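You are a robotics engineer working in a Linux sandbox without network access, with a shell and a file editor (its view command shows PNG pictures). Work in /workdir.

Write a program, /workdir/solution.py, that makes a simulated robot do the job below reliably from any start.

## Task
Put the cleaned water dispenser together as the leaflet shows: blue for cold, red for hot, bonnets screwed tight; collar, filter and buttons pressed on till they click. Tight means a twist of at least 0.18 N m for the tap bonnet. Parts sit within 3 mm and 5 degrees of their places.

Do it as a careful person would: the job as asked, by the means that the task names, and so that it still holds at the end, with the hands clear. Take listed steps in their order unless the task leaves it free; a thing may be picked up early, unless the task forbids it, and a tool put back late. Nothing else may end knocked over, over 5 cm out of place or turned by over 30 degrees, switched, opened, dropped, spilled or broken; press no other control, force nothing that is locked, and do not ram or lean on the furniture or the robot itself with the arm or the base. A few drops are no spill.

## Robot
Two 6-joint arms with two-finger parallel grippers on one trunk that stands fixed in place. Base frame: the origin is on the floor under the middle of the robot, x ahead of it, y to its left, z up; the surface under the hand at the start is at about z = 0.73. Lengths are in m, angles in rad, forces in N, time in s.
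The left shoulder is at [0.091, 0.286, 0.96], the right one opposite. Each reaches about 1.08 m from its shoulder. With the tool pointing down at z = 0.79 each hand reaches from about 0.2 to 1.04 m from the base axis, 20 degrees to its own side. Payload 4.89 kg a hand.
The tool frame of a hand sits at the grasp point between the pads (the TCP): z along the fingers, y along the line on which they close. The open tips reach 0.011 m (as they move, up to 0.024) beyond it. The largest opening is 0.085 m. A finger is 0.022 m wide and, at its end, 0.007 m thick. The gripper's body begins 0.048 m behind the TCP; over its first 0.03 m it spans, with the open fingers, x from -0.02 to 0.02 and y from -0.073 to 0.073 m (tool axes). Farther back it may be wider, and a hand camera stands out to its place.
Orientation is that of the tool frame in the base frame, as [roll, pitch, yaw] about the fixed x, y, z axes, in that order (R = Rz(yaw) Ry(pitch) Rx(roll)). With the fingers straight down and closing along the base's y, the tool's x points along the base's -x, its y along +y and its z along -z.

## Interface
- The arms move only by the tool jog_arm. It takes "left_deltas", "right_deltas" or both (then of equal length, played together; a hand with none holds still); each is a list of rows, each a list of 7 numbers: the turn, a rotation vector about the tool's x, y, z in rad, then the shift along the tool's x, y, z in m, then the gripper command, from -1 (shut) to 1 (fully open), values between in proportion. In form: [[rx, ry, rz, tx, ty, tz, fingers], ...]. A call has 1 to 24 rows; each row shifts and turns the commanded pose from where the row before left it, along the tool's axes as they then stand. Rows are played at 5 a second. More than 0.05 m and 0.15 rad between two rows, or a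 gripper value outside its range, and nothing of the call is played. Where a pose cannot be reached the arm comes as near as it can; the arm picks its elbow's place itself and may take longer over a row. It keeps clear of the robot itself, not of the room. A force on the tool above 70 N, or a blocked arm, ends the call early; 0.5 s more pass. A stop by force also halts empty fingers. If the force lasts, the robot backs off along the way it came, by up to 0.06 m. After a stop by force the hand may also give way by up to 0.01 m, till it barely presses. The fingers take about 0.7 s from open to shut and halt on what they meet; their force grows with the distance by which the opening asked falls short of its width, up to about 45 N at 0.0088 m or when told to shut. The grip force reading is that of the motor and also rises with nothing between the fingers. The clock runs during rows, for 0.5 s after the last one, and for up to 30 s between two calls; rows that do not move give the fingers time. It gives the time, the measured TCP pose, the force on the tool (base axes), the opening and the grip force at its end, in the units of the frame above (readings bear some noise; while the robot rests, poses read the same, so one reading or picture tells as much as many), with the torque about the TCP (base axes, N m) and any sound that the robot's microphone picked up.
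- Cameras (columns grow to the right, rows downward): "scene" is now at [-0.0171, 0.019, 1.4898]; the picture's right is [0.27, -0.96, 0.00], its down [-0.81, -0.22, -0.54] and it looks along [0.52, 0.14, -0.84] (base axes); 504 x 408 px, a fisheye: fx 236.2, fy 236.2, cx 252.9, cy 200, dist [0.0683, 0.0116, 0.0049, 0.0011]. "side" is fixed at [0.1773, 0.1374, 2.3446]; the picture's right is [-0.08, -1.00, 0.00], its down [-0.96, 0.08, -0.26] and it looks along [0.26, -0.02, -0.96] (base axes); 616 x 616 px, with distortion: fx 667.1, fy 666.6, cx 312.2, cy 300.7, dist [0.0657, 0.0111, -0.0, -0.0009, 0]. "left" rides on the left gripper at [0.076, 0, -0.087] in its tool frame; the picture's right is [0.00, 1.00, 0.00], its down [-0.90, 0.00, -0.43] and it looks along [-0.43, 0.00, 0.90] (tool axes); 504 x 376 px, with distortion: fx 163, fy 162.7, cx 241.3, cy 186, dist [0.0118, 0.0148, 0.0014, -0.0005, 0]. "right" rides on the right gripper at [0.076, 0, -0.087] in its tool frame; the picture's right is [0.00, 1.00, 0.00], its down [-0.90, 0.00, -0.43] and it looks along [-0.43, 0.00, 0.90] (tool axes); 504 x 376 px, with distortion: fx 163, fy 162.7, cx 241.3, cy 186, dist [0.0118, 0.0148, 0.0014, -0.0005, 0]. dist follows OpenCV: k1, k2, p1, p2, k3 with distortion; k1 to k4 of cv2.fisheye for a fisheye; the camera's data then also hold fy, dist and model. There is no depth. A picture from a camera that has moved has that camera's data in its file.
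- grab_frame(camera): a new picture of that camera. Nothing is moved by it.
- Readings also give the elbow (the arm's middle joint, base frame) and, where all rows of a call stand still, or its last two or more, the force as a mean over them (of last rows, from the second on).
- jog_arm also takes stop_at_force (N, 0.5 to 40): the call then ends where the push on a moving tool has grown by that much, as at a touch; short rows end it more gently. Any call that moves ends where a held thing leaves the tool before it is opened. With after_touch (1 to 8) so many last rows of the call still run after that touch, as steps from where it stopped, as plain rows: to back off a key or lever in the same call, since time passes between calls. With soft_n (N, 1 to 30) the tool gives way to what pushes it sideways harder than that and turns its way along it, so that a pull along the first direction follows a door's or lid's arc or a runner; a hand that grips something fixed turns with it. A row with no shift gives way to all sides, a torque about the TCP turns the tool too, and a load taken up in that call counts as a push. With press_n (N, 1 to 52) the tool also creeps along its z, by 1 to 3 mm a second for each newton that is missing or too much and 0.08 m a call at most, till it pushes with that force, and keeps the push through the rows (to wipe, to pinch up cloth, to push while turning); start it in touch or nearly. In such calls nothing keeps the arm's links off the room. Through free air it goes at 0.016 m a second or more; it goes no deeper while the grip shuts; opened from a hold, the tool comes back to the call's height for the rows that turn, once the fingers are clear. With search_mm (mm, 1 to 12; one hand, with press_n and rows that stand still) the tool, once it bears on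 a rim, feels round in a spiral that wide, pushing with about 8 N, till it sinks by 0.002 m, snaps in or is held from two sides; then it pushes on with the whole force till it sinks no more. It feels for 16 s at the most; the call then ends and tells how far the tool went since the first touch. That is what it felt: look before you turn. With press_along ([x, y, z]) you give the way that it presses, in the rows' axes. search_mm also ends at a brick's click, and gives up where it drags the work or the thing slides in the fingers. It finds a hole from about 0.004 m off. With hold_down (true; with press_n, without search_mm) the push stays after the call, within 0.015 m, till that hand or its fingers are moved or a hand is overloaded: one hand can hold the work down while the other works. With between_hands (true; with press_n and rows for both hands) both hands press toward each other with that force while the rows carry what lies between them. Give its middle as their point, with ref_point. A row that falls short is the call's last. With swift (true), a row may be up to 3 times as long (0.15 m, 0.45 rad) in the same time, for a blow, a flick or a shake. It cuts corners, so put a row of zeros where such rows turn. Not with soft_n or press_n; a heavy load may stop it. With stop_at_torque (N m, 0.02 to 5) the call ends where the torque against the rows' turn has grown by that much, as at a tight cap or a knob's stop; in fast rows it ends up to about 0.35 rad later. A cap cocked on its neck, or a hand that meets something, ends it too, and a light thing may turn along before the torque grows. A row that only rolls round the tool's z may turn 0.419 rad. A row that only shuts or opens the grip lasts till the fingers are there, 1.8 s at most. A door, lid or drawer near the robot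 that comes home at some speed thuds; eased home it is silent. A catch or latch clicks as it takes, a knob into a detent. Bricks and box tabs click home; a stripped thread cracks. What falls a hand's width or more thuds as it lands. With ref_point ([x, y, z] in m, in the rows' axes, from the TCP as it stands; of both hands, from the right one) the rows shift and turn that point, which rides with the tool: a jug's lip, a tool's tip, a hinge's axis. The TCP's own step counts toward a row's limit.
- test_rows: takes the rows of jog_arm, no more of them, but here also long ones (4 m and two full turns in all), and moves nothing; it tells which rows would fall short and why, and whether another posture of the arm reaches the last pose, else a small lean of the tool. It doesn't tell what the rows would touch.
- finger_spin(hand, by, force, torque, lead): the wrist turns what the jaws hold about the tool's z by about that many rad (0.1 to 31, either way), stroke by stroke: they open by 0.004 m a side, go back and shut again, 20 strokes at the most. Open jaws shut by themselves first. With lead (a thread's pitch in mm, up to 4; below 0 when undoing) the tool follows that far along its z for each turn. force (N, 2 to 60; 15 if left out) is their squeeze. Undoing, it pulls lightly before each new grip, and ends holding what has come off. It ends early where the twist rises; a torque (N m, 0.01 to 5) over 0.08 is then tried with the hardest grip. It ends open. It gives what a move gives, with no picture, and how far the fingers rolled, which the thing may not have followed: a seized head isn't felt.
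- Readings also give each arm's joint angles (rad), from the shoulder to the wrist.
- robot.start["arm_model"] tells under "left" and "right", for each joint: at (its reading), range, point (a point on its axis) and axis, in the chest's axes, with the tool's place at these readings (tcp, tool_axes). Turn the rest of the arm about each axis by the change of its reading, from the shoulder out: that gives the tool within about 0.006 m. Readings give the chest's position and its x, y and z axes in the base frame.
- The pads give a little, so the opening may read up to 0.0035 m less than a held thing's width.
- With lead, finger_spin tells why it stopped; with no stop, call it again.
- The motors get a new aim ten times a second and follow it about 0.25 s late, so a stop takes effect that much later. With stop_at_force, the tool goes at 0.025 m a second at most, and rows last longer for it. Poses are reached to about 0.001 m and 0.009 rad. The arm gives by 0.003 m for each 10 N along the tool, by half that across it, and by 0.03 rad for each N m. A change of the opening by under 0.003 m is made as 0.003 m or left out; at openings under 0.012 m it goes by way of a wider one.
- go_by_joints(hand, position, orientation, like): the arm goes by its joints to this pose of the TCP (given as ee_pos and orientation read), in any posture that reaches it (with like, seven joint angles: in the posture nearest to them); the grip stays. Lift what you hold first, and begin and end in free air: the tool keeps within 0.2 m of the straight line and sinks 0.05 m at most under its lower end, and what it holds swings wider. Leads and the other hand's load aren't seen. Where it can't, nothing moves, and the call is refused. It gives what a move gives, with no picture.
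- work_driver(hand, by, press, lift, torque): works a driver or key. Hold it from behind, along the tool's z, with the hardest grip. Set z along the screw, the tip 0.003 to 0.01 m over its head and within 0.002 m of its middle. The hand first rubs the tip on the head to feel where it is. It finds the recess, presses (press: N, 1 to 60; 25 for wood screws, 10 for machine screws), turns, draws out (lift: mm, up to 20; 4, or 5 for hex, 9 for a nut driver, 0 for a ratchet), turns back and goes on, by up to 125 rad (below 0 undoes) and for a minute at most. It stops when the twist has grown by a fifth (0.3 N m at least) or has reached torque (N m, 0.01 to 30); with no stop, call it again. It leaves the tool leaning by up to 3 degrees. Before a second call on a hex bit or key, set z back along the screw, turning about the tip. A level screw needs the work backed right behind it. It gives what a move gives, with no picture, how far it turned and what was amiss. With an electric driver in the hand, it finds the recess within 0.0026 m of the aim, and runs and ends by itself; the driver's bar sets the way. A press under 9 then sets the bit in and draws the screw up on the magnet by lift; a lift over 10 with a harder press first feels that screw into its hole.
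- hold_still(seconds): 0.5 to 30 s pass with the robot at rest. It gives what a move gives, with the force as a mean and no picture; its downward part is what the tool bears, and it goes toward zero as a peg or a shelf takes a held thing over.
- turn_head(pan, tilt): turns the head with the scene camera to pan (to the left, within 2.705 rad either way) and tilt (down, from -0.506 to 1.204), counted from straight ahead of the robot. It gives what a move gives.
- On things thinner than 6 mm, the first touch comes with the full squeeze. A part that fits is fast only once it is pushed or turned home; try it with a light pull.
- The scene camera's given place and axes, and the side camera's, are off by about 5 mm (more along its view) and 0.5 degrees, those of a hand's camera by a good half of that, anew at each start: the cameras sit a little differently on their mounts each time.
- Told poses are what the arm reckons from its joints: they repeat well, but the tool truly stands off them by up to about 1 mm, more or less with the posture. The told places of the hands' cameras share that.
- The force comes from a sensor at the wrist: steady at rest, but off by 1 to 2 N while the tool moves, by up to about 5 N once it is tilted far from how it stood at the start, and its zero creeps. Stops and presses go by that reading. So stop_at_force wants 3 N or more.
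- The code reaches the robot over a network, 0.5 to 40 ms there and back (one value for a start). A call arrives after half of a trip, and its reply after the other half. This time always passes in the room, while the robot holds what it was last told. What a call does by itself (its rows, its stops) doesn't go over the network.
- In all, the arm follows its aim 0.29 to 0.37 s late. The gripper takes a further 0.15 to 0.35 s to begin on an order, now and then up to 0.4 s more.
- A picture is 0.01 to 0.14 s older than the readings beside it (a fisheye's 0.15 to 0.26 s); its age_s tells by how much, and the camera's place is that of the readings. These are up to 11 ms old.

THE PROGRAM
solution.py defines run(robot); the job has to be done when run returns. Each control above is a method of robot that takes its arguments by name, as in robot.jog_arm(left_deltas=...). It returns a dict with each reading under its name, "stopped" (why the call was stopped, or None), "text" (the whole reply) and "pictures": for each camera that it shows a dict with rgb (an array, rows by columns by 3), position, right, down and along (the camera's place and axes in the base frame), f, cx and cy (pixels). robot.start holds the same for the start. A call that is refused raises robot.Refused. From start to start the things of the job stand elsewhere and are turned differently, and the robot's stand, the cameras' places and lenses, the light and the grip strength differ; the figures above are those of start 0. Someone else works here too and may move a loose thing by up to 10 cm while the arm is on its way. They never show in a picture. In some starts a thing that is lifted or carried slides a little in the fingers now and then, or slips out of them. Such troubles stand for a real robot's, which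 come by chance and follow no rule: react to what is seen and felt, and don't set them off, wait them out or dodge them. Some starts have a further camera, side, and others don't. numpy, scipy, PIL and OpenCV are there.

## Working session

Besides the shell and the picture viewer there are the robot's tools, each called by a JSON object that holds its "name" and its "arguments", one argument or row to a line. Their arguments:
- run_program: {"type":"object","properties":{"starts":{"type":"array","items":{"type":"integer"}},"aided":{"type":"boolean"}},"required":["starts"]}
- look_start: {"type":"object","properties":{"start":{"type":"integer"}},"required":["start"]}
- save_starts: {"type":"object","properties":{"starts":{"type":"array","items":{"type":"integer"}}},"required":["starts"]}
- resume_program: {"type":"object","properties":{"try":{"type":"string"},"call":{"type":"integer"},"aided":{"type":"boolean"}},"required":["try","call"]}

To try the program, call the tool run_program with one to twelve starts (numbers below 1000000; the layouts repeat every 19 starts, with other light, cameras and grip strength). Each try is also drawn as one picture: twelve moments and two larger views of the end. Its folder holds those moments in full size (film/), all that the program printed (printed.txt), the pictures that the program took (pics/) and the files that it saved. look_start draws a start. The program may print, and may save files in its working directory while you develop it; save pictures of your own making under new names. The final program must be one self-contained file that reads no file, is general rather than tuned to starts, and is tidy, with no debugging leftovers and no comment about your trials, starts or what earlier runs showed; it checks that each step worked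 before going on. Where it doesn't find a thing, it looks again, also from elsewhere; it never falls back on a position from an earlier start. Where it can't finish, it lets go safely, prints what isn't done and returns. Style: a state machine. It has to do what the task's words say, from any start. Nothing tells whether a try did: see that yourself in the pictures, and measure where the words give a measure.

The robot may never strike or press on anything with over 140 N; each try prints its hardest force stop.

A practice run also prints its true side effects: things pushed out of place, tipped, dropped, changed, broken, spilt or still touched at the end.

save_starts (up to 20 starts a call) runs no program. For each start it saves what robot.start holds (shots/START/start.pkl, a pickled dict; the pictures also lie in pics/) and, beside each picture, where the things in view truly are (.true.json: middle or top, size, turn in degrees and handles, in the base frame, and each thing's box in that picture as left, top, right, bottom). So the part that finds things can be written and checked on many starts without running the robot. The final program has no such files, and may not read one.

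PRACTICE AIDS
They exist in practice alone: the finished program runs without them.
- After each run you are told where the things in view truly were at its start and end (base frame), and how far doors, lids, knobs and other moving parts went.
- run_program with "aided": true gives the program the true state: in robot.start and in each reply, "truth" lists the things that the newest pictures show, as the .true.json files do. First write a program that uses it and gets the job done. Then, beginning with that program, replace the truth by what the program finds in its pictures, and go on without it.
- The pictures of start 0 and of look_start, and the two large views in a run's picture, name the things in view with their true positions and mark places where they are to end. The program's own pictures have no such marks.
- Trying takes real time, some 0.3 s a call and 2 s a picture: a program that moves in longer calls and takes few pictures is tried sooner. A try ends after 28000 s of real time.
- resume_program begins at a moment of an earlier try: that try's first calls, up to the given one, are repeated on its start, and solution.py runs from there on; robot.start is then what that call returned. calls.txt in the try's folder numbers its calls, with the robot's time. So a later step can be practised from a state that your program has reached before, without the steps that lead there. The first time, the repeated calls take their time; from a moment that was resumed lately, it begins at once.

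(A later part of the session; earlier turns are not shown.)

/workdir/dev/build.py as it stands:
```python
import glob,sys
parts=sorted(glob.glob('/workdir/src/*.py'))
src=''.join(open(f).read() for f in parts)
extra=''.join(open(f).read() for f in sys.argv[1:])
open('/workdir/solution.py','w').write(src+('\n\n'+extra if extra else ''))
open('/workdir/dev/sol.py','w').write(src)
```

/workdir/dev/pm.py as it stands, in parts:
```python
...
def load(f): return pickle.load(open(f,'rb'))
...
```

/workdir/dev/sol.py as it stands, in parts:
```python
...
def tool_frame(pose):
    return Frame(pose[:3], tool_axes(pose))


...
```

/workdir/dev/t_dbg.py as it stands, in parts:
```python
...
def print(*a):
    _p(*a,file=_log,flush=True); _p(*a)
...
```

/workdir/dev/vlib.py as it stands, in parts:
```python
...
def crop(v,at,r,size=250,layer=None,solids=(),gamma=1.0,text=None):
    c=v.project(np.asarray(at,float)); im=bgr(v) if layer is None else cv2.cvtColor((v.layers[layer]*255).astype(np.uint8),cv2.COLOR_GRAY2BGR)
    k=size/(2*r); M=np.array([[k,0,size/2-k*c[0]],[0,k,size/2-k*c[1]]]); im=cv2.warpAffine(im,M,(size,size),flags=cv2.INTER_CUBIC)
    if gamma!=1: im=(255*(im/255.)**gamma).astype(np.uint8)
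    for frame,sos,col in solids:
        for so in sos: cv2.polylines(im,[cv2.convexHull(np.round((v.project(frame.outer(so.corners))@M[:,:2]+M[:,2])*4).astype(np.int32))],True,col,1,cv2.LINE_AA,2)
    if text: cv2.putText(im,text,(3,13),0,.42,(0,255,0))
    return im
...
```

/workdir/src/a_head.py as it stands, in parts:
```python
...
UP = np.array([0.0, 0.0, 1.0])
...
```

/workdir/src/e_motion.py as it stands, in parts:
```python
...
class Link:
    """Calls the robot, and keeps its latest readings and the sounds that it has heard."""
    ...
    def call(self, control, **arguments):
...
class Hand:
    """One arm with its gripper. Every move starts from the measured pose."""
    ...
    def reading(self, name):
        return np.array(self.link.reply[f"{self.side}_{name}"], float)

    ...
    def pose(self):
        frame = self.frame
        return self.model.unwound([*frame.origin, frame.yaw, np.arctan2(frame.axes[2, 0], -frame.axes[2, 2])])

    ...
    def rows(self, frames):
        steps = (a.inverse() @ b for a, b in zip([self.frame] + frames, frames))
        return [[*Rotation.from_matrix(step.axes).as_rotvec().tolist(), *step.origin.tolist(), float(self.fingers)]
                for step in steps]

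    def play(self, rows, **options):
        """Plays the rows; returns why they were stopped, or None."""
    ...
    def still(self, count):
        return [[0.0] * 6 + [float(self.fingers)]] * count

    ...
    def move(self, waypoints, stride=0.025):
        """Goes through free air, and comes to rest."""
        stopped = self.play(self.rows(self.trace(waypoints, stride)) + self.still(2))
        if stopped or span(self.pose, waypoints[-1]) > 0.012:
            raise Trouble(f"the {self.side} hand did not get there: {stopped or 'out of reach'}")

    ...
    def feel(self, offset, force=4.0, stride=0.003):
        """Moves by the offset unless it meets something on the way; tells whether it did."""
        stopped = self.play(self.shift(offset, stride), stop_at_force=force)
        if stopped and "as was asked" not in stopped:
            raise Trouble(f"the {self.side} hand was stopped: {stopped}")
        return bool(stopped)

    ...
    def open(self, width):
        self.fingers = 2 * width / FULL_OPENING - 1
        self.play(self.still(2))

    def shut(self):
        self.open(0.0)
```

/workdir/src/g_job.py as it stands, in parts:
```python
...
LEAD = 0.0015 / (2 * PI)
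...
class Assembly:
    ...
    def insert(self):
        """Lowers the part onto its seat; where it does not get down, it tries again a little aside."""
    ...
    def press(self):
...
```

```bash
cd /workdir; for d in runs/031_*; do case $d in *194|*196|*191|*192) ;; *) rm -rf $d/pics;; esac; done; cat > dev/pl.py <<'E'
import cv2,numpy as np,glob,json,re,sys
def files(run): return sorted(glob.glob(f'/workdir/runs/{run}/pics/*.png'),key=lambda f:int(re.findall(r'/(\d+)_',f)[-1]))
def listing(run,a=0,b=10**6,zmax=9):
    t={}
    calls=[l.split() for l in open(f'/workdir/runs/{run}/calls.txt') if 'grab_frame' in l]
    fs=[f for f in files(run) if not f.split('/')[-1].startswith('000_')]
    for i,(f,c) in enumerate(zip(fs,calls)):
        p=json.load(open(f[:-3]+'json'))['position']
        if a<=i<b and p[2]<zmax: print(i,f.split('/')[-1][:-4],'call',c[0],c[1],[round(x,2) for x in p],end=' | ')
def sheet(run,keys,crop=None,z=1,cols=3):
    ims=[]
    for k in keys:
        f=glob.glob(f'/workdir/runs/{run}/pics/{k:03d}_*.png')[0]; im=cv2.imread(f)
        if crop: im=im[crop[1]:crop[3],crop[0]:crop[2]]
        im=cv2.resize(im,None,fx=z,fy=z,interpolation=cv2.INTER_CUBIC); cv2.putText(im,f.split('/')[-1][:-4],(5,20),0,.6,(0,255,255),2); ims.append(im)
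    while len(ims)%cols: ims.append(0*ims[0])
    cv2.imwrite('/workdir/tmp/a.png',np.vstack([np.hstack(ims[i:i+cols]) for i in range(0,len(ims),cols)]))
E
python -c "
import sys; sys.path.insert(0,'dev'); from pl import *
listing('031_start194',28,62); print('\n'); listing('031_start196',40,75)"
```

```text
28 168_left call 140 295.1 [1.0, 0.16, 0.88] | 29 174_left call 146 305.7 [0.85, 0.18, 1.12] | 30 192_left call 162 335.1 [0.84, 0.18, 1.12] | 31 195_left call 165 340.2 [0.86, 0.17, 1.1] | 32 201_left call 170 349.3 [0.88, 0.48, 0.94] | 33 206_left call 175 357.3 [0.88, 0.47, 0.91] | 34 214_left call 182 370.4 [0.97, 0.07, 1.1] | 35 224_left call 191 388.7 [0.97, 0.07, 1.08] | 36 233_right call 199 410.9 [0.91, -0.16, 0.95] | 37 237_right call 203 416.7 [0.91, -0.16, 0.92] | 38 251_right call 216 443.3 [0.31, -0.34, 1.19] | 39 254_right call 219 446.7 [0.49, -0.34, 1.21] | 40 258_right call 223 453.2 [0.89, -0.38, 1.21] | 41 262_right call 226 456.2 [0.84, -0.22, 1.21] | 42 266_right call 230 462.8 [0.5, -0.18, 1.21] | 43 269_right call 233 466.2 [0.31, -0.18, 1.19] | 44 274_left call 238 474.1 [0.31, 0.34, 1.19] | 45 277_left call 241 477.5 [0.49, 0.34, 1.21] | 46 282_left call 245 484.0 [0.89, 0.38, 1.21] | 47 285_left call 248 487.0 [0.83, 0.22, 1.21] | 48 288_left call 251 492.6 [0.49, 0.18, 1.21] | 49 291_left call 254 496.0 [0.31, 0.18, 1.19] | 50 296_left call 258 509.6 [0.95, 0.16, 1.12] | 51 303_right call 265 527.0 [0.79, -0.06, 0.94] | 52 311_left call 272 546.1 [0.63, 0.1, 0.94] | 53 316_left call 277 559.4 [0.79, 0.26, 0.94] | 54 317_left call 278 560.8 [0.79, 0.26, 0.94] | 55 320_left call 281 566.7 [0.93, 0.13, 1.12] | 56 325_left call 285 573.3 [0.87, 0.13, 1.06] | 57 333_left call 293 586.9 [0.34, 0.37, 1.19] | 58 336_left call 296 589.7 [0.45, 0.37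, 1.21] | 59 340_left call 300 596.3 [0.85, 0.41, 1.2] | 60 343_left call 303 600.1 [0.79, 0.15, 1.21] | 61 348_left call 307 606.6 [0.45, 0.11, 1.21] | 

40 250_left call 216 409.7 [0.57, 0.1, 0.86] | 41 256_left call 222 419.9 [0.39, -0.07, 1.07] | 42 263_left call 228 433.0 [0.39, -0.07, 1.05] | 43 267_left call 232 441.6 [0.63, 0.16, 0.88] | 44 271_left call 236 447.1 [0.63, 0.16, 0.85] | 45 279_left call 243 458.4 [0.38, -0.14, 1.06] | 46 288_left call 252 477.8 [0.38, -0.14, 1.04] | 47 297_right call 260 498.8 [0.67, -0.25, 0.88] | 48 300_right call 263 502.3 [0.67, -0.25, 0.85] | 49 308_right call 270 515.3 [0.41, -0.1, 1.06] | 50 401_right call 358 680.0 [0.31, -0.34, 1.19] | 51 404_right call 361 683.4 [0.5, -0.34, 1.21] | 52 408_right call 365 689.8 [0.89, -0.38, 1.21] | 53 411_right call 368 692.8 [0.84, -0.22, 1.21] | 54 415_right call 372 699.3 [0.49, -0.18, 1.21] | 55 418_right call 375 702.6 [0.31, -0.18, 1.19] | 56 424_left call 380 709.9 [0.31, 0.34, 1.19] | 57 427_left call 383 713.3 [0.49, 0.34, 1.21] | 58 431_left call 387 719.7 [0.89, 0.38, 1.21] | 59 434_left call 390 722.7 [0.83, 0.22, 1.21] | 60 438_left call 394 729.1 [0.49, 0.18, 1.21] | 61 441_left call 397 732.5 [0.31, 0.18, 1.19] | 62 446_left call 401 745.5 [0.39, -0.1, 1.0] | 63 450_left call 405 757.1 [0.61, 0.06, 0.94] | 64 457_right call 412 774.6 [0.78, -0.1, 1.0] | 65 461_right call 416 783.7 [0.61, -0.26, 1.0] | 66 469_left call 423 801.4 [0.47, -0.07, 1.16] | 67 476_right call 430 815.7 [0.47, -0.07, 1.16] | 68 485_right call 438 828.0 [0.34, -0.37, 1.19] | 69 488_right call 441 830.8 [0.46, -0.37, 1.21] | 70 492_right call 445 837.2 [0.85, -0.41, 1.21] | 71 495_right call 448 840.9 [0.8, -0.15, 1.21] | 72 499_right call 452 847.4 [0.45, -0.11, 1.21] | 73 502_right call 455 850.1 [0.34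, -0.11, 1.19] | 74 507_left call 460 858.0 [0.34, 0.37, 1.19] | 
```

```bash
cd /workdir; sed -n 203,216p runs/031_start194/calls.txt | tr '\n' ';'; echo; sed -n 270,358p runs/031_start196/calls.txt | awk '{printf "%s ", $2}'; python -c "
import sys; sys.path.insert(0,'dev'); from pl import *
sheet('031_start196',[297,300,308,446,469,476],None,1)"
```

```text
203 416.7 s grab_frame;204 418.1 s jog_arm;205 419.8 s jog_arm;206 421.9 s jog_arm;207 421.9 s test_rows;208 425.7 s jog_arm;209 425.8 s test_rows;210 431.4 s jog_arm;211 436.1 s jog_arm;212 438.2 s jog_arm;213 440.3 s jog_arm;214 440.4 s test_rows;215 443.3 s jog_arm;216 443.3 s grab_frame;
515.3 517.9 522.8 529.0 529.9 534.4 536.3 540.6 542.1 546.5 549.1 553.4 555.1 559.6 561.5 565.8 568.1 572.6 574.5 578.8 580.3 585.6 587.1 591.4 592.8 593.9 595.0 596.1 597.2 598.3 599.4 600.4 601.5 602.6 603.7 604.8 605.9 607.0 608.0 609.1 610.2 611.3 612.4 613.5 614.6 615.6 616.7 617.8 618.9 620.0 621.9 626.2 627.7 628.8 630.1 631.2 632.3 633.4 634.5 635.6 636.6 637.7 638.8 639.9 641.0 642.1 643.3 644.4 645.4 646.5 647.6 648.7 649.8 650.9 651.9 653.0 654.1 655.2 657.5 660.6 665.9 666.0 671.5 673.1 675.2 676.9 676.9 680.0 680.0 
```

View /workdir/tmp/a.png

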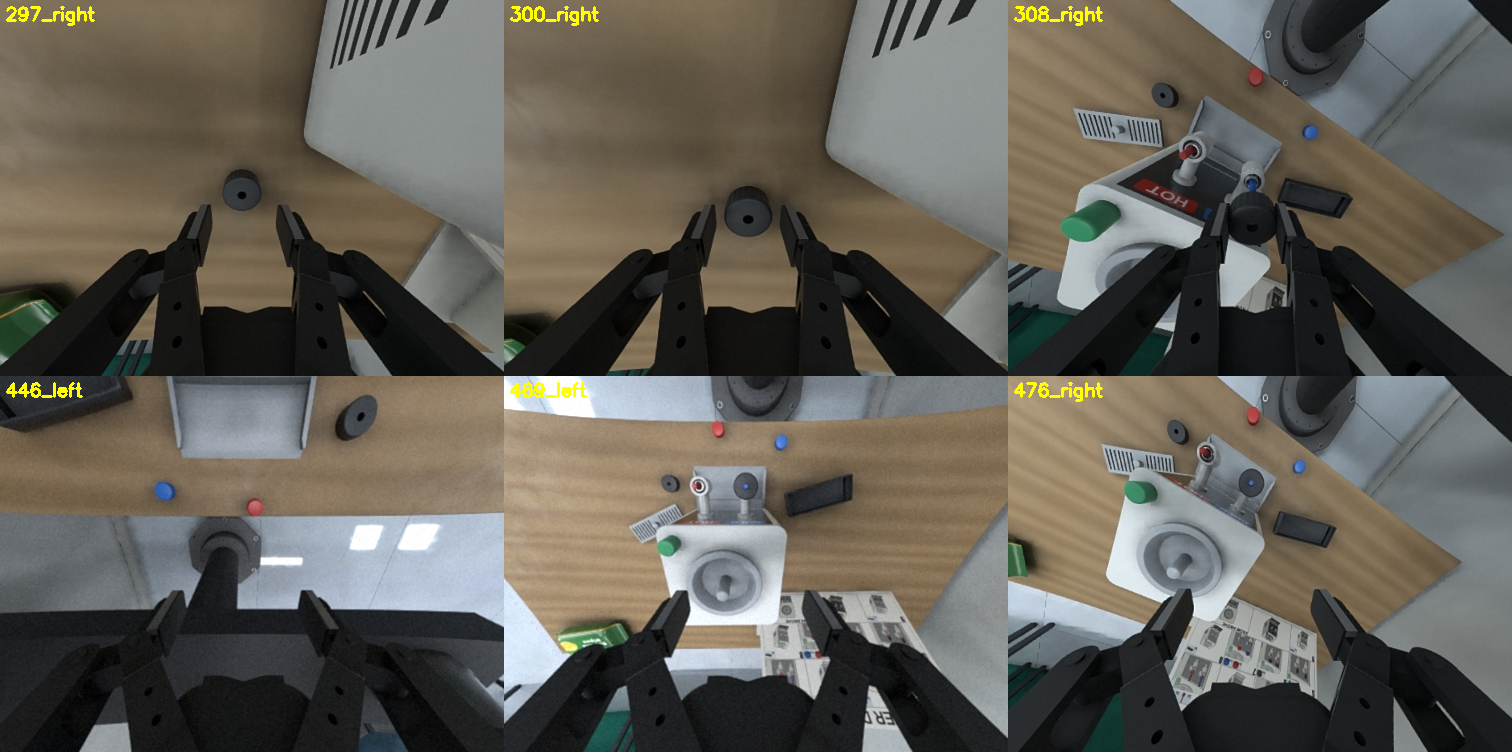

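```bash
cd /workdir; grep -n -B22 -A12 "jams before" logs/025_start118.txt | cut -c1-170; echo; grep -h "tight" logs/02[567]*.txt | awk '{printf "%s/%s/%s  ", $2,$4,$6}'; echo; sed -n 1,200p logs/027_start170.txt | grep -A18 "^cold bonnet t" | cut -c1-150
```

```text
94-   search stopped in row 5 (left hand): it sank and bears again, or is held from two sides; the commanded pose is now the measured one
95-   down -0.2 [ 0.2 -0.5  0.7]
96-   DONE [0. 1. 0.] tilt 0 []
97-   seated 12 0.43
98-cold bonnet t 692 cpu 37 left cost 5.0 lean -20 -20 
99-   follow [-1.2 -0.4  0. ] 27 1.0 err [ 3.3 -0.8 -1.2] 
100-   socket 0.73 0.02
101-   follow [-0.4 -0.   0. ] 31 1.0 err [ 3.5 -1.1 -1.3] 
102-   held true-believed (tool) [-3.6  0.4  1.3] tilt 0 true off seat (D) 
103-   dispenser [ 0.4 -0.3  0. ] -0.03 133 0.53
104-   aligned true-believed (tool) [-1.4 -1.1  0.7] tilt 0 true off seat (D) [1. 2.]
105-   down 6.1 [1.1 0.2 2.7]
106-   search stopped in row 5 (left hand): it sank and bears again, or is held from two sides; the commanded pose is now the measured one
107-   down -0.2 [ 1.  -0.4  6.4]
108-   stroke [-0.2 -0.9  0.   6. ] 0.02
109-   stroke [-2.1  2.1 -2.1 -1.7] -0.01
110-   stroke [ 0.9 -2.4 -0.8  5.5] 0.04
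111-   stroke [-1.   0.7  0.2  0.4] -0.04
112-   stroke [-0.9 -2.4  2.8  5.5] -0.02
113-   stroke [-1.8 -1.2 -1.6  0.8] -0.04
114-   stroke [-0.3 -2.4  1.   3.5] 0.2
115-   tight 0.38 after 9.7 stroke 1.2
116:cold bonnet: the bonnet jams before it is down
117-   in screw call 348 pic 81 at t 871 D [141.3 -33.3 187.1] w 0.0439 ['heard: snap']
118-   dispenser [-0.1  0.2  0. ] -0.01 907 0.85
119-SEARCHED t 1011 views 16 parts 5 D err [-1.2  2.1  0. ] ['pan 0.88', 'gri 0.82', 'bon 0.81', 'but 0.75', 'but 0.73'] {'left': array([ 1.7, -0.6, -4. , -9.4, -1. , -4.
120-   stroke [ 1.9 -6.2  5.9 -6.8] 0.02
121-   stroke [  3.4 -10.2  -1.5  -3.2] 0.04
122-   stroke [ 0.9 -4.4  4.3  2.3] 0.01
123-   stroke [-4.6  1.6 -9.4 10.7] -0.04
124-   stroke [-3.2  6.2 -0.1  6.9] 0.07
125-   stroke [-2.1  1.4 -8.8  8.6] 0.03
126-   stroke [-1.9  1.9  3.5  2.7] 0.04
127-   stroke [ 3.4 -4.9 -5.8 -1.8] -0.0
128-   stroke [ 0.9 -4.   8.  -6.3] 0.05

0.34/19.2/1.7  0.41/19.1/2.1  0.38/9.7/1.2  0.43/9.6/1.0  0.3/19.8/1.4  0.35/20.0/1.7  0.45/19.2/1.7  0.4/19.3/1.2  0.4/19.2/1.7  0.37/20.1/1.7  0.36/19.0/2.1  0.64/19.3/1.7  0.38/19.2/1.7  0.61/19.3/1.7  0.36/19.8/1.7  0.37/19.0/1.7  0.4/19.9/1.7  0.49/19.3/1.7  0.45/20.1/1.7  0.35/19.2/1.7  0.36/19.2/1.9  0.38/19.1/1.7  0.34/19.2/1.7  0.45/19.2/1.7  0.43/19.0/2.1  0.4/19.3/1.6  0.34/19.0/0.7  0.97/19.1/0.9  0.37/19.2/1.0  0.32/22.7/1.9  0.55/19.4/1.0  0.35/19.2/1.7  0.4/19.2/1.7  0.34/19.1/1.7  0.34/20.0/1.7  0.37/19.1/1.7  0.48/19.2/1.7  0.3/19.1/1.7  0.33/19.2/1.7  0.4/19.3/1.7  0.37/19.3/1.7  0.33/19.0/1.7  0.37/19.5/1.7  0.58/19.3/1.7  0.35/19.2/2.1  0.41/19.2/1.0  0.36/19.1/1.4  0.35/19.4/1.7  0.49/19.2/1.7  0.44/19.2/1.7  0.35/19.1/1.7  0.39/19.0/1.7  0.36/19.2/1.7  0.49/19.2/1.7  0.36/19.5/1.7  0.37/19.2/1.7  0.42/19.2/1.7  0.36/19.5/1.7  0.41/19.1/1.9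  0.4/19.1/1.7  0.4/19.4/1.7  0.33/19.1/1.7  0.36/19.2/1.9  0.5/19.3/1.6  0.53/19.0/0.7  0.32/18.8/0.9  0.44/19.3/1.2  
cold bonnet t 472 cpu 32 right cost 1.6 lean 0 0 
   follow [0.4 0.3 0. ] 26 1.0 err [ 1.3 -0.6  0. ] 
   socket 0.89 0.0
   follow [-0.1  0.4  0. ] 34 1.0 err [ 1.4 -0.2 -0. ] 
   held true-believed (tool) [-1.3 -0.1  0. ] tilt 0 true off seat (D) 
   dispenser [-0.5  0.2  0. ] 0.02 179 0.74
   aligned true-believed (tool) [-0.9  0.1  0.1] tilt 1 true off seat (D) [-1. -0.]
   down 4.8 [-0.8  0.5  0.2]
   search None
   down -0.4 [-0.6  2.   0.1]
   stroke [0.3 1.7 0.7 2.8] 0.01
   stroke [-1.   2.9 -2.1  5.6] 0.03
   stroke [-1.4  3.1  3.   7.7] 0.03
   stroke [-2.2  4.1 -3.8  2.6] -0.0
   stroke [ 0.3 -0.5  3.2 -2.9] 0.03
   stroke [ 1.5 -5.9  4.2 -6.2] 0.03
   stroke [ 3.4 -5.7  7.2 -8.4] 0.04
   stroke [ 2.3 -9.  -0.4 -7.5] 0.02
   stroke [3.9 1.3 6.  1.5] 0.07
```

```bash
cd /workdir; sed -n 128,160p logs/025_start118.txt | cut -c1-170; ls runs | cut -c1-3 | uniq; ls dev
```

```text
   stroke [ 0.9 -4.   8.  -6.3] 0.05
   stroke [ 6.1 -9.8  0.5 -0.5] -0.13
   tight 0.43 after 9.6 stroke 1.0
   DONE [0.  1.  0.5] tilt 0 []
   dispenser [1.4 2.3 0. ] 0.36 199 0.95
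   seated 16 0.85
hot bonnet t 1139 cpu 47 left cost 5.4 lean -10 -10 
   follow [ 0.  -0.4  0. ] 26 0.92 err [ 3.2 -1.  -0.6] 
   socket 0.81 0.06
   follow [ 0.1 -0.2  0. ] 32 0.81 err [ 3.  -1.  -0.5] 
   held true-believed (tool) [-2.6 -1.1  0.5] tilt 0 true off seat (D) 
   dispenser [0.5 0.  0. ] -0.01 98 0.79
   aligned true-believed (tool) [-1.4 -1.   0.4] tilt 0 true off seat (D) [0. 3.]
   down 6.1 [0.8 0.2 1.3]
   search stopped in row 5 (left hand): it sank and bears again, or is held from two sides; the commanded pose is now the measured one
   down 0.4 [1.2 0.1 1.6]
   stroke [ 1.4 -0.8 -1.2  5.6] 0.04
   stroke [-1.4  2.6 -2.7 10.4] 0.01
   stroke [-2.6  4.8 -1.5  9.3] 0.05
   stroke [-1.6  2.8 -1.7  7.1] 0.08
   stroke [-0.7  0.4 -4.6  7.6] 0.04
   stroke [-0.7 -2.8  0.5 -1.3] -0.02
   stroke [ 4.  -6.8  8.5 -0.6] 0.02
   stroke [ 3.8 -6.   2.8  3.4] 0.04
   stroke [ 0.5 -0.6 -1.1  6.2] 0.04
   stroke [-3.1  3.  -0.8  7. ] 0.03
   stroke [-2.1  2.1  0.2  7.5] 0.06
   stroke [-0.5  1.8 -1.   6.1] 0.03
   stroke [ 1.8 -2.3  3.4  3.4] 0.02
   stroke [ 2.9 -5.3  3.5 -2.1] 0.05
   stroke [ 4.3 -3.8  1.2 -0.4] -0.1
   tight 0.3 after 19.8 stroke 1.4
   DONE [ 0.6 -0.8  0.5] tilt 0 []
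002
003
004
006
007
008
009
010
011
012
013
014
015
016
017
018
019
020
021
022
023
024
026
027
029
030
031
acc.py
ba0.py
bias.py
build.py
ds.py
ed.py
final.py
keep.sh
lay.py
lg.sh
m1.py
m10.py
m11.py
m12.py
m13.py
m14.py
m15.py
m16.py
m2.py
m3.py
m4.py
m5.py
m6.py
m7.py
m8.py
m9.py
mk.sh
mont.py
offline.py
pl.py
pm.py
reg.py
sol.py
st.py
t_collect.py
t_dbg.py
t_inj.py
t_lib.py
t_pan.py
t_plates.py
t_rec.py
t_resume.py
t_truth.py
unused.py
vis0.py
vlib.py
x_lib.py
```

```bash
cd /workdir; sed -n 268,352p runs/031_start196/calls.txt | awk '{printf "%s:%s ", $1,$2}'; cat dev/t_resume.py | head -40; cat > tmp/h1.py <<'E'
np.set_printoptions(precision=2,suppress=True,linewidth=170)
def run(robot):
    link=Link(robot); h=Hand(link,'right')
    def show(tag):
        print(tag,'pose',h.pose*[1e3,1e3,1e3,1,1],'F',h.reading('force'),'T',h.reading('wrist_torque'),'w',round(h.width*1e3,1),'gf',h.reading('gripper_force'))
    def truth():
        for cam in ('right','scene'):
            for t in robot.grab_frame(camera=cam).get('truth',[]):
                if abs(t['centre'][0]-.47)<.02 and t['centre'][2]>.85 or 'dispenser' in t['name']: print('  ',cam,t['name'],t['centre'],t['yaw'],t['tilt'])
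    print(robot.start['text'][:600]); show('start'); truth()
    link.call('hold_still',seconds=1); show('still')
E
python dev/build.py tmp/h1.py
```

```text
268:513.6 269:515.3 270:515.3 271:517.9 272:522.8 273:529.0 274:529.9 275:534.4 276:536.3 277:540.6 278:542.1 279:546.5 280:549.1 281:553.4 282:555.1 283:559.6 284:561.5 285:565.8 286:568.1 287:572.6 288:574.5 289:578.8 290:580.3 291:585.6 292:587.1 293:591.4 294:592.8 295:593.9 296:595.0 297:596.1 298:597.2 299:598.3 300:599.4 301:600.4 302:601.5 303:602.6 304:603.7 305:604.8 306:605.9 307:607.0 308:608.0 309:609.1 310:610.2 311:611.3 312:612.4 313:613.5 314:614.6 315:615.6 316:616.7 317:617.8 318:618.9 319:620.0 320:621.9 321:626.2 322:627.7 323:628.8 324:630.1 325:631.2 326:632.3 327:633.4 328:634.5 329:635.6 330:636.6 331:637.7 332:638.8 333:639.9 334:641.0 335:642.1 336:643.3 337:644.4 338:645.4 339:646.5 340:647.6 341:648.7 342:649.8 343:650.9 344:651.9 345:653.0 346:654.1 347:655.2 348:657.5 349:660.6 350:665.9 351:666.0 352:671.5 _old_init=Link.__init__
def _init(s,robot):
    _old_init(s,robot)
    if 'arm_model' not in robot.start:
        robot.start['arm_model']=ARM0
    s.reply=robot.hold_still(seconds=0.5)
Link.__init__=_init
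ARM0={'left': {'at': [-0.22969, 0.19548, 0.0, 1.55579, 1.75126, 1.5708, -0.22951], 'range': [[-2.96706, 2.96706], [-1.65806, 1.95477], [0.0, 0.0], [0.03491, 2.86234], [-1.15192, 4.76475], [-2.96706, 2.96706], [-3.05433, 3.05433]], 'point': [[0.06, 0.42, 0.0], [0.0914, 0.2856, 0.0], [0.0914, 0.2856, 0.0], [0.142, 0.432, 0.4169], [0.5175, 0.5198, 0.3465], [0.5464, 0.3961, 0.3465], [0.6438, 0.4189, 0.2466]], 'axis': [[0.0, 0.0, -1.0], [-0.2277, 0.9737, 0.0], [0.0, 0.0, 0.0], [-0.2277, 0.9737, 0.0], [0.2277, -0.9737, 0.0], [0.9737, 0.2277, 0.0001], [-0.0001, 0.0, 1.0]], 'slides': [0.0, 0.0, 0.0, 0.0, 0.0, 0.0, 0.0], 'tcp': [0.6438, 0.4189, 0.1045], 'tool_axes': [[-1.0, -0.0001, -0.0001], [-0.0001, 1.0, 0.0], [0.0001, 0.0, -1.0]]}, 'right': {'at': [0.3173, 0.1693, 0.0, 1.58616, 1.75702, 1.57062, 0.31556], 'range': [[-2.96706, 2.96706], [-1.65806, 1.95477], [0.0, 0.0], [0.03491, 2.86234], [-1.15192, 4.76475], [-2.96706, 2.96706], [-3.05433, 3.05433]], 'point': [[0.06, -0.42, 0.0], [0.017, -0.2889, 0.0], [0.017, -0.2889, 0.0], [0.1259, -0.391, 0.4189], [0.492, -0.2708, 0.347], [0.4524, -0.1501, 0.347], [0.5475, -0.1189, 0.2471]], 'axis': [[0.0, 0.0, 1.0], [-0.312, 0.9501, 0.0], [0.0, 0.0, 0.0], [-0.312, 0.9501, 0.0], [0.312, -0.9501, 0.0], [-0.9501, -0.312, -0.0015], [0.0014, 0.0006, -1.0]], 'slides': [0.0, 0.0, 0.0, 0.0, 0.0, 0.0, 0.0], 'tcp': [0.5477, -0.1188, 0.1051], 'tool_axes': [[-1.0, -0.0017, -0.0014], [-0.0017, 1.0, 0.0006], [0.0014, 0.0006, -1.0]]}}
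```

{"name": "resume_program", "arguments": {
  "try": "031_start196",
  "call": 346,
  "aided": true
}}

```text
start 196: the program ran to its end; ended at 656 s after 3 calls; force stops 0; side effects: wd bonnet0 is still touched; picture: runs/032_start196/film.png
truly, at the start (base frame, m): tank baffle middle [0.611, 0.275, 0.756], turned -43.0 degrees; tap valve middle [0.669, -0.323, 0.759], turned -69.0 degrees; tap spring middle [0.717, 0.184, 0.742], turned -153.0 degrees; tap valve middle [0.419, 0.151, 0.759], turned -85.0 degrees; tap spring middle [0.645, 0.105, 0.742], turned 54.0 degrees; drip pan middle [0.494, 0.109, 0.742], turned -75.0 degrees; drip grille middle [0.56, -0.292, 0.741], turned -66.0 degrees; bottle collar middle [0.779, -0.466, 0.758], turned -87.0 degrees; air filter middle [0.403, -0.377, 0.743], turned -118.0 degrees; tap bonnet middle [0.748, -0.248, 0.74], turned -22.0 degrees; tap button middle [0.387, 0.013, 0.738], turned 53.0 degrees; tap bonnet middle [0.466, -0.238, 0.74], turned 142.0 degrees; tap button middle [0.365, -0.119, 0.738], turned 107.0 degrees; desk water dispenser middle [0.57, -0.1, 0.837], turned -90.0 degrees
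truly, at the end (base frame, m): tank baffle middle [0.616, -0.099, 0.886], turned -42.0 degrees; tap valve middle [0.469, -0.064, 0.891], turned -71.0 degrees; tap spring middle [0.469, -0.134, 0.888], turned -170.0 degrees; tap valve middle [0.469, -0.135, 0.891], turned -84.0 degrees; tap spring middle [0.469, -0.065, 0.888], turned 53.0 degrees; drip pan middle [0.494, 0.109, 0.742], turned -75.0 degrees; drip grille middle [0.56, -0.292, 0.741], turned -66.0 degrees; bottle collar middle [0.616, -0.1, 0.945], turned -85.0 degrees; air filter middle [0.544, -0.171, 0.948], turned -128.0 degrees; tap bonnet middle [0.47, -0.064, 0.896], turned 41.0 degrees; tap button middle [0.387, 0.013, 0.738], turned 53.0 degrees; tap bonnet middle [0.466, -0.238, 0.74], turned 142.0 degrees; tap button middle [0.365, -0.119, 0.738], turned 107.0 degrees; desk water dispenser middle [0.569, -0.099, 0.837], turned -90.0 degrees
time: 654.1
left_ee_pos: [0.4025, 0.4002, 1.22]
left_orientation: [3.14, -0.004, 3.14]
left_force: [0.4, 0.3, 0.7]
left_wrist_torque: [-0.03, 0.04, -0.03]
left_gripper_width: 0.0224
left_gripper_force: 0.0
left_joint angles: [-0.34, -0.386, 0.0, 1.676, 1.288, 1.574, -0.342]
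left_elbow: [-0.0881, 0.36, 1.354]
right_ee_pos: [0.4695, -0.0643, 0.9088]
right_orientation: [-3.134, -0.003, 1.995]
right_force: [-0.6, 4.5, -5.1]
right_wrist_torque: [-0.02, 0.26, 0.01]
right_gripper_width: 0.0348
right_gripper_force: 29.2
right_joint angles: [0.464, 0.246, 0.0, 1.923, 2.162, 1.567, 1.611]
right_elbow: [
start pose [469.5  -64.3  908.8   -1.15   0.  ] F [-0.6  4.5 -5.1] T [-0.02  0.26  0.01] w 34.8 gf 29.2
   right tap valve [0.469, -0.064, 0.891] -71.0 0
   right tap spring [0.469, -0.134, 0.888] -170.0 0
   right tap valve [0.469, -0.135, 0.891] -84.0 0
   right tap spring [0.469, -0.065, 0.888] 53.0 0
   right tap bonnet [0.47, -0.064, 0.896] 41.0 0
   right desk water dispenser [0.569, -0.099, 0.837] -90.0 0
   scene tap valve [0.469, -0.064, 0.891] -71.0 0
   scene tap spring [0.469, -0.134, 0.888] -170.0 0
   scene tap valve [0.469, -0.135, 0.891] -84.0 0
   scene tap spring [0.469, -0.065, 0.888] 53.0 0
   scene tap bonnet [0.47, -0.064, 0.896] 41.0 0
   scene desk water dispenser [0.569, -0.099, 0.837] -90.0 0
still pose [469.5  -64.2  908.7   -1.15   0.  ] F [-1.   4.  -4.1] T [0.03 0.25 0.03] w 34.8 gf 29.0
```

{"name": "resume_program", "arguments": {
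  "try": "031_start196",
  "call": 348,
  "aided": true
}}

```text
start 196: the program ran to its end; ended at 659 s after 3 calls; force stops 0; side effects: wd cabinet is still touched; picture: runs/033_start196/film.png
truly, at the start (base frame, m): tank baffle middle [0.611, 0.275, 0.756], turned -43.0 degrees; tap valve middle [0.669, -0.323, 0.759], turned -69.0 degrees; tap spring middle [0.717, 0.184, 0.742], turned -153.0 degrees; tap valve middle [0.419, 0.151, 0.759], turned -85.0 degrees; tap spring middle [0.645, 0.105, 0.742], turned 54.0 degrees; drip pan middle [0.494, 0.109, 0.742], turned -75.0 degrees; drip grille middle [0.56, -0.292, 0.741], turned -66.0 degrees; bottle collar middle [0.779, -0.466, 0.758], turned -87.0 degrees; air filter middle [0.403, -0.377, 0.743], turned -118.0 degrees; tap bonnet middle [0.748, -0.248, 0.74], turned -22.0 degrees; tap button middle [0.387, 0.013, 0.738], turned 53.0 degrees; tap bonnet middle [0.466, -0.238, 0.74], turned 142.0 degrees; tap button middle [0.365, -0.119, 0.738], turned 107.0 degrees; desk water dispenser middle [0.57, -0.1, 0.837], turned -90.0 degrees
truly, at the end (base frame, m): tap valve middle [0.469, -0.064, 0.891], turned -71.0 degrees; tap spring middle [0.469, -0.133, 0.888], turned -170.0 degrees; tap valve middle [0.469, -0.134, 0.891], turned -84.0 degrees; drip pan middle [0.494, 0.109, 0.742], turned -75.0 degrees; drip grille middle [0.56, -0.292, 0.741], turned -66.0 degrees; bottle collar middle [0.616, -0.1, 0.945], turned -85.0 degrees; air filter middle [0.544, -0.171, 0.948], turned -128.0 degrees; tap bonnet middle [0.47, -0.064, 0.896], turned 37.0 degrees; tap button middle [0.387, 0.013, 0.738], turned 53.0 degrees; tap bonnet middle [0.466, -0.238,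 0.74], turned 142.0 degrees; tap button middle [0.365, -0.119, 0.738], turned 107.0 degrees; desk water dispenser middle [0.569, -0.099, 0.837], turned -90.0 degrees
time: 657.5
left_ee_pos: [0.4021, 0.4, 1.2202]
left_orientation: [3.14, -0.004, 3.14]
left_force: [0.7, 0.4, 0.9]
left_mean force: [0.63, 0.3, 0.85]
left_wrist_torque: [-0.05, 0.08, -0.04]
left_gripper_width: 0.0224
left_gripper_force: 0.0
left_joint angles: [-0.34, -0.386, 0.0, 1.676, 1.288, 1.574, -0.342]
left_elbow: [-0.0882, 0.3599, 1.3541]
right_ee_pos: [0.4659, -0.065, 0.9076]
right_orientation: [3.138, 0.003, 1.925]
right_force: [-10.7, -2.5, -0.7]
right_mean force: [-7.91, -1.6, -0.59]
right_wrist_torque: [-0.04, -0.24, -0.12]
right_gripper_width: 0.042
right_gripper_force: 0.0
right_j
start pose [465.9  -65.   907.6   -1.22  -0.  ] F [-10.7  -2.5  -0.7] T [-0.04 -0.24 -0.12] w 42.0 gf 0.0
   right tap valve [0.469, -0.064, 0.891] -71.0 0
   right tap spring [0.469, -0.133, 0.888] -170.0 0
   right tap valve [0.469, -0.134, 0.891] -84.0 0
   right tap bonnet [0.47, -0.064, 0.896] 37.0 0
   right desk water dispenser [0.569, -0.099, 0.837] -90.0 0
   scene tap valve [0.469, -0.064, 0.891] -71.0 0
   scene tap spring [0.469, -0.133, 0.888] -170.0 0
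   scene tap valve [0.469, -0.134, 0.891] -84.0 0
   scene tap bonnet [0.47, -0.064, 0.896] 37.0 0
   scene desk water dispenser [0.569, -0.099, 0.837] -90.0 0
still pose [465.9  -65.   907.6   -1.22  -0.  ] F [-10.9  -2.3  -0.3] T [-0.06 -0.28 -0.11] w 42.0 gf 0.0
```

{"name": "resume_program", "arguments": {
  "try": "031_start196",
  "call": 320,
  "aided": true
}}

```text
start 196: the program ran to its end; ended at 623 s after 3 calls; force stops 0; side effects: none; picture: runs/034_start196/film.png
truly, at the start (base frame, m): tank baffle middle [0.611, 0.275, 0.756], turned -43.0 degrees; tap valve middle [0.669, -0.323, 0.759], turned -69.0 degrees; tap spring middle [0.717, 0.184, 0.742], turned -153.0 degrees; tap valve middle [0.419, 0.151, 0.759], turned -85.0 degrees; tap spring middle [0.645, 0.105, 0.742], turned 54.0 degrees; drip pan middle [0.494, 0.109, 0.742], turned -75.0 degrees; drip grille middle [0.56, -0.292, 0.741], turned -66.0 degrees; bottle collar middle [0.779, -0.466, 0.758], turned -87.0 degrees; air filter middle [0.403, -0.377, 0.743], turned -118.0 degrees; tap bonnet middle [0.748, -0.248, 0.74], turned -22.0 degrees; tap button middle [0.387, 0.013, 0.738], turned 53.0 degrees; tap bonnet middle [0.466, -0.238, 0.74], turned 142.0 degrees; tap button middle [0.365, -0.119, 0.738], turned 107.0 degrees; desk water dispenser middle [0.57, -0.1, 0.837], turned -90.0 degrees
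truly, at the end (base frame, m): tank baffle middle [0.616, -0.099, 0.886], turned -42.0 degrees; tap valve middle [0.469, -0.064, 0.891], turned -71.0 degrees; tap spring middle [0.469, -0.133, 0.888], turned -170.0 degrees; tap valve middle [0.469, -0.134, 0.891], turned -84.0 degrees; tap spring middle [0.47, -0.065, 0.888], turned 53.0 degrees; drip pan middle [0.494, 0.109, 0.742], turned -75.0 degrees; drip grille middle [0.56, -0.292, 0.741], turned -66.0 degrees; bottle collar middle [0.617, -0.099, 0.945], turned -85.0 degrees; air filter middle [0.544, -0.171, 0.948], turned -128.0 degrees; tap bonnet middle [0.47, -0.063, 0.897], turned 139.0 degrees; tap button middle [0.387, 0.013, 0.738], turned 53.0 degrees; tap bonnet middle [0.466, -0.238, 0.74], turned 142.0 degrees; tap button middle [0.365, -0.119, 0.738], turned 107.0 degrees; desk water dispenser middle [0.57, -0.099, 0.837], turned -90.0 degrees
time: 621.9
left_ee_pos: [0.4025, 0.4001, 1.22]
left_orientation: [3.14, -0.004, 3.14]
left_force: [0.2, 0.3, 0.8]
left_mean force: [0.41, 0.3, 0.9]
left_wrist_torque: [-0.05, 0.01, -0.03]
left_gripper_width: 0.0224
left_gripper_force: 0.0
left_joint angles: [-0.34, -0.386, 0.0, 1.676, 1.288, 1.574, -0.342]
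left_elbow: [-0.0882, 0.3599, 1.3541]
right_ee_pos: [0.4703, -0.0656, 0.9123]
right_orientation: [3.136, 0.005, 1.922]
right_force: [0.1, 0.8, 0.0]
right_mean force: [-0.09, 0.93, 0.0]
right_wrist_torque: [-0.13, 0.0, -0.02]
right_gripper_width: 0.044
right_gripper_force: 0.0
right_joint an
start pose [470.3  -65.6  912.3   -1.22  -0.01] F [0.1 0.8 0. ] T [-0.13  0.   -0.02] w 44.0 gf 0.0
   right tap valve [0.469, -0.064, 0.891] -71.0 0
   right tap spring [0.469, -0.133, 0.888] -170.0 0
   right tap valve [0.469, -0.134, 0.891] -84.0 0
   right tap spring [0.47, -0.065, 0.888] 53.0 0
   right tap bonnet [0.47, -0.063, 0.897] 139.0 0
   right desk water dispenser [0.57, -0.099, 0.837] -90.0 0
   scene tap valve [0.469, -0.064, 0.891] -71.0 0
   scene tap spring [0.469, -0.133, 0.888] -170.0 0
   scene tap valve [0.469, -0.134, 0.891] -84.0 0
   scene tap spring [0.47, -0.065, 0.888] 53.0 0
   scene tap bonnet [0.47, -0.063, 0.897] 139.0 0
   scene desk water dispenser [0.57, -0.099, 0.837] -90.0 0
still pose [470.3  -65.6  912.4   -1.22  -0.01] F [0.  0.9 0. ] T [-0.13 -0.01 -0.03] w 44.0 gf 0.0
```

```bash
cd /workdir; cat > tmp/h1.py <<'E'
np.set_printoptions(precision=2,suppress=True,linewidth=170)
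def run(robot):
    link=Link(robot); h=Hand(link,'right')
    def show(tag):
        print(tag,h.pose*[1e3,1e3,1e3,1,1],'F',h.reading('force'),'T',h.reading('wrist_torque'),'w',round(h.width*1e3,1),'gf',h.reading('gripper_force'),link.reply.get('stopped'))
    show('start'); p0=h.pose
    h.shut(); show('shut')
    a=np.linspace(0,1.745,26)[1:]
    poses=[p0+(0,0,-LEAD*x,-x,0) for x in a]
    for row in h.rows([tool_frame(p) for p in poses]):
        h.play([row]+h.still(1)); show('step')
    h.open(.044); show('open')
E
python dev/build.py tmp/h1.py
```

```text
(no output)
```

{"name": "resume_program", "arguments": {
  "try": "031_start196",
  "call": 321,
  "aided": true
}}

```text
start 196: the program ran to its end; ended at 657 s after 27 calls; force stops 0; side effects: wd cabinet is still touched; picture: runs/035_start196/film.png
truly, at the start (base frame, m): tank baffle middle [0.611, 0.275, 0.756], turned -43.0 degrees; tap valve middle [0.669, -0.323, 0.759], turned -69.0 degrees; tap spring middle [0.717, 0.184, 0.742], turned -153.0 degrees; tap valve middle [0.419, 0.151, 0.759], turned -85.0 degrees; tap spring middle [0.645, 0.105, 0.742], turned 54.0 degrees; drip pan middle [0.494, 0.109, 0.742], turned -75.0 degrees; drip grille middle [0.56, -0.292, 0.741], turned -66.0 degrees; bottle collar middle [0.779, -0.466, 0.758], turned -87.0 degrees; air filter middle [0.403, -0.377, 0.743], turned -118.0 degrees; tap bonnet middle [0.748, -0.248, 0.74], turned -22.0 degrees; tap button middle [0.387, 0.013, 0.738], turned 53.0 degrees; tap bonnet middle [0.466, -0.238, 0.74], turned 142.0 degrees; tap button middle [0.365, -0.119, 0.738], turned 107.0 degrees; desk water dispenser middle [0.57, -0.1, 0.837], turned -90.0 degrees
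truly, at the end (base frame, m): tap valve middle [0.469, -0.064, 0.891], turned -71.0 degrees; tap spring middle [0.469, -0.133, 0.888], turned -170.0 degrees; tap valve middle [0.469, -0.134, 0.891], turned -84.0 degrees; drip pan middle [0.494, 0.109, 0.742], turned -75.0 degrees; drip grille middle [0.56, -0.292, 0.741], turned -66.0 degrees; bottle collar middle [0.616, -0.099, 0.945], turned -85.0 degrees; air filter middle [0.544, -0.171, 0.948], turned -128.0 degrees; tap bonnet middle [0.47, -0.064, 0.896], turned 37.0 degrees; tap button middle [0.387, 0.013, 0.738], turned 53.0 degrees; tap bonnet middle [0.466, -0.238, 0.74], turned 142.0 degrees; tap button middle [0.365, -0.119, 0.738], turned 107.0 degrees; desk water dispenser middle [0.569, -0.099, 0.837], turned -90.0 degrees
0.03  0.02] w 35.2 gf 28.4 None
step [470.1  -62.8  908.8    0.31   0.01] F [-0.4 10.   0.9] T [-0.15  0.08  0.02] w 35.2 gf 28.8 None
step [470.1  -62.9  908.8    0.24   0.01] F [-1.9  7.2  2.2] T [-0.2  0.   0. ] w 35.2 gf 28.3 None
step [470.2  -62.9  908.7    0.17   0.01] F [-1.5  7.4  1.7] T [-0.28  0.05  0.02] w 35.2 gf 28.7 None
step [470.2  -62.9  908.7    0.1    0.01] F [-1.8  6.5  2.2] T [-0.12  0.01  0.02] w 35.2 gf 28.8 None
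step [470.3  -63.   908.7    0.04   0.01] F [-2.5  6.4  1.9] T [-0.1  -0.05  0.01] w 35.2 gf 28.7 None
step [470.3  -63.   908.7   -0.03   0.01] F [-2.1  6.6  1.8] T [-0.13 -0.03  0.02] w 35.2 gf 28.2 None
step [470.3  -63.1  908.6   -0.11   0.01] F [-1.2  6.7 -0.2] T [-0.09  0.02  0.02] w 35.2 gf 28.5 None
step [470.3  -63.1  908.6   -0.18   0.01] F [-0.2  6.6  0.2] T [-0.04  0.21  0.02] w 35.2 gf 28.3 None
step [470.4  -63.2  908.5   -0.25   0.01] F [-1.4  6.9  0. ] T [-0.13  0.02  0.01] w 35.2 gf 28.5 None
step [470.4  -63.2  908.5   -0.31   0.01] F [-1.5  7.6 -0.5] T [-0.2  -0.02  0.02] w 35.2 gf 27.7 None
step [470.5  -63.5  908.4   -0.38   0.01] F [-0.6  7.3 -1. ] T [-0.1   0.25  0.02] w 35.2 gf 27.8 None
step [470.5  -63.6  908.3   -0.45   0.01] F [-1.1  7.9 -0.2] T [-0.26  0.06  0.01] w 35.2 gf 27.9 None
step [470.5  -63.6  908.3   -0.52   0.01] F [-1.7  6.9  0.1] T [-0.1  -0.01 -0.01] w 35.2 gf 28.1 None
step [470.5  -63.7  908.2   -0.59   0.01] F [-1.   7.5 -0.5] T [-0.11  0.27  0.02] w 35.2 gf 28.0 None
step [470.5  -63.7  908.2   -0.66   0.01] F [-0.5  7.2  0. ] T [-0.08  0.27  0.02] w 35.2 gf 27.6 None
step [470.5  -63.8  908.1   -0.74   0.01] F [-1.4  7.  -0.1] T [-0.07  0.15  0.02] w 35.2 gf 28.4 None
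step [470.5  -63.9  908.1   -0.8    0.01] F [-0.6  7.5  0.3] T [-0.11  0.3   0.02] w 35.2 gf 27.6 None
step [470.4  -63.9  908.    -0.87   0.01] F [-0.7  8.  -0.3] T [-0.12  0.28  0.03] w 35.2 gf 27.7 None
step [470.4  -64.   908.    -0.95   0.01] F [-1.4  8.  -0.2] T [-0.11  0.26  0.02] w 35.2 gf 28.1 None
step [470.3  -64.   908.    -1.01   0.02] F [-0.3  8.7 -0.2] T [-0.16  0.27  0.01] w 35.2 gf 27.7 None
step [470.3  -64.   908.    -1.08   0.01] F [-1.8  7.6  0. ] T [0.09 0.22 0.01] w 34.8 gf 27.8 None
step [470.1  -64.   907.9   -1.15   0.01] F [-2.3  7.5  0.9] T [-0.26  0.07  0.25] w 34.8 gf 27.6 None
step [469.6  -64.   908.    -1.21   0.  ] F [-0.7  7.4 -0.2] T [-0.05  0.57  0.02] w 34.8 gf 27.4 None
open [466.1  -65.1  907.2   -1.21   0.  ] F [-10.4  -2.   -0.2] T [-0.1  -0.22 -0.11] w 42.0 gf 0.1 None
```

```bash
cd /workdir; head -6 runs/035_start196/printed.txt | cut -c1-200
```

```text
start [470.4  -64.1  908.4    0.52   0.  ] F [ 0.   0.8 -0.1] T [-0.12 -0.01 -0.01] w 44.0 gf 0.0 None
shut [470.1  -62.7  908.9    0.53   0.  ] F [-2.   5.4 -0.2] T [-0.35 -0.08  0.  ] w 35.2 gf 28.6 None
step [470.1  -62.7  908.9    0.46   0.  ] F [-0.6 10.8  1.2] T [-0.25  0.05  0.01] w 35.2 gf 28.2 None
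step [470.1  -62.8  908.8    0.38   0.01] F [-1.2 10.9  1. ] T [-0.28 -0.03  0.02] w 35.2 gf 28.4 None
step [470.1  -62.8  908.8    0.31   0.01] F [-0.4 10.   0.9] T [-0.15  0.08  0.02] w 35.2 gf 28.8 None
step [470.1  -62.9  908.8    0.24   0.01] F [-1.9  7.2  2.2] T [-0.2  0.   0. ] w 35.2 gf 28.3 None
```

```bash
cd /workdir; cat > tmp/h1.py <<'E'
np.set_printoptions(precision=2,suppress=True,linewidth=170)
def run(robot):
    link=Link(robot); h=Hand(link,'right'); h.fingers=-1
    def show(tag):
        t=[t for t in robot.grab_frame(camera='right').get('truth',[]) if 'bonnet' in t['name'] and t['centre'][2]>.85]
        print(tag,h.pose*[1e3,1e3,1e3,1,1],'F',h.reading('force'),'w',round(h.width*1e3,1),[(x['centre'],x['tilt']) for x in t],link.reply.get('stopped'))
    show('start')
    h.feel((0.9142-h.pose[2])*UP,stride=.002); show('lower')
    h.press(8,search_mm=3); show('search')
    h.feel((0.9142-h.pose[2])*UP,stride=.002); show('lower')
E
python dev/build.py tmp/h1.py
```

```text
(no output)
```

{"name": "resume_program", "arguments": {
  "try": "031_start196",
  "call": 271,
  "aided": true
}}

```text
start 196: the program ran to its end; ended at 530 s after 7 calls; force stops 0; side effects: wd bonnet0 is still touched; picture: runs/036_start196/film.png
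truly, at the start (base frame, m): tank baffle middle [0.611, 0.275, 0.756], turned -43.0 degrees; tap valve middle [0.669, -0.323, 0.759], turned -69.0 degrees; tap spring middle [0.717, 0.184, 0.742], turned -153.0 degrees; tap valve middle [0.419, 0.151, 0.759], turned -85.0 degrees; tap spring middle [0.645, 0.105, 0.742], turned 54.0 degrees; drip pan middle [0.494, 0.109, 0.742], turned -75.0 degrees; drip grille middle [0.56, -0.292, 0.741], turned -66.0 degrees; bottle collar middle [0.779, -0.466, 0.758], turned -87.0 degrees; air filter middle [0.403, -0.377, 0.743], turned -118.0 degrees; tap bonnet middle [0.748, -0.248, 0.74], turned -22.0 degrees; tap button middle [0.387, 0.013, 0.738], turned 53.0 degrees; tap bonnet middle [0.466, -0.238, 0.74], turned 142.0 degrees; tap button middle [0.365, -0.119, 0.738], turned 107.0 degrees; desk water dispenser middle [0.57, -0.1, 0.837], turned -90.0 degrees
truly, at the end (base frame, m): tank baffle middle [0.616, -0.1, 0.886], turned -42.0 degrees; tap valve middle [0.469, -0.066, 0.891], turned -70.0 degrees; tap spring middle [0.469, -0.135, 0.888], turned -169.0 degrees; tap valve middle [0.47, -0.136, 0.891], turned -84.0 degrees; tap spring middle [0.47, -0.066, 0.888], turned 53.0 degrees; drip pan middle [0.494, 0.109, 0.742], turned -75.0 degrees; drip grille middle [0.56, -0.292, 0.741], turned -66.0 degrees; bottle collar middle [0.617, -0.1, 0.945], turned -84.0 degrees; air filter middle [0.545, -0.172, 0.948], turned -128.0 degrees; tap bonnet middle [0.47, -0.065, 0.899], turned 15.0 degrees; tap button middle [0.387, 0.013, 0.738], turned 53.0 degrees; tap bonnet middle [0.466, -0.238, 0.74], turned 142.0 degrees; tap button middle [0.365, -0.119, 0.738], turned 107.0 degrees; desk water dispenser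 middle [0.57, -0.1, 0.837], turned -90.0 degrees
start [469.9  -65.6  954.6    0.53   0.  ] F [0.1 1.3 0.3] w 34.8 [([0.471, -0.065, 0.941], 1)] None
lower [470.2  -65.2  918.3    0.53   0.  ] F [-0.3  1.6  0.6] w 34.8 [([0.471, -0.065, 0.904], 1)] stopped in row 21 (right hand): the force on the tool changed by as much as was asked; the commanded pose now lies on the row's line, as far along as the tool got
search [468.8  -65.4  913.4    0.52  -0.  ] F [0.4 1.2 1.4] w 34.8 [([0.47, -0.065, 0.899], 0)] stopped in row 5 (right hand): it sank and bears again, or is held from two sides; the commanded pose is now the measured one
lower [468.8  -65.3  913.4    0.52  -0.  ] F [ 0.2  1.4 -2.4] w 34.8 [([0.47, -0.065, 0.899], 0)] None
```

```bash
cd /workdir; cat > tmp/h1.py <<'E'
np.set_printoptions(precision=2,suppress=True,linewidth=170)
def run(robot):
    link=Link(robot); h=Hand(link,'right')
    def show(tag):
        print(tag,h.pose*[1e3,1e3,1e3,1,1],'F',h.reading('force'),'w',round(h.width*1e3,1),link.reply.get('stopped'))
    show('start'); p=h.pose; p[4]=0
    h.move([p+(0,0,0,a,0) for a in np.linspace(0,1.745,6)]); show('back')
    h.move([p+(0,0,0,1.745,0)]); show('again')
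    print(link.reply['text'][-500:])
E
python dev/build.py tmp/h1.py
```

```text
(no output)
```

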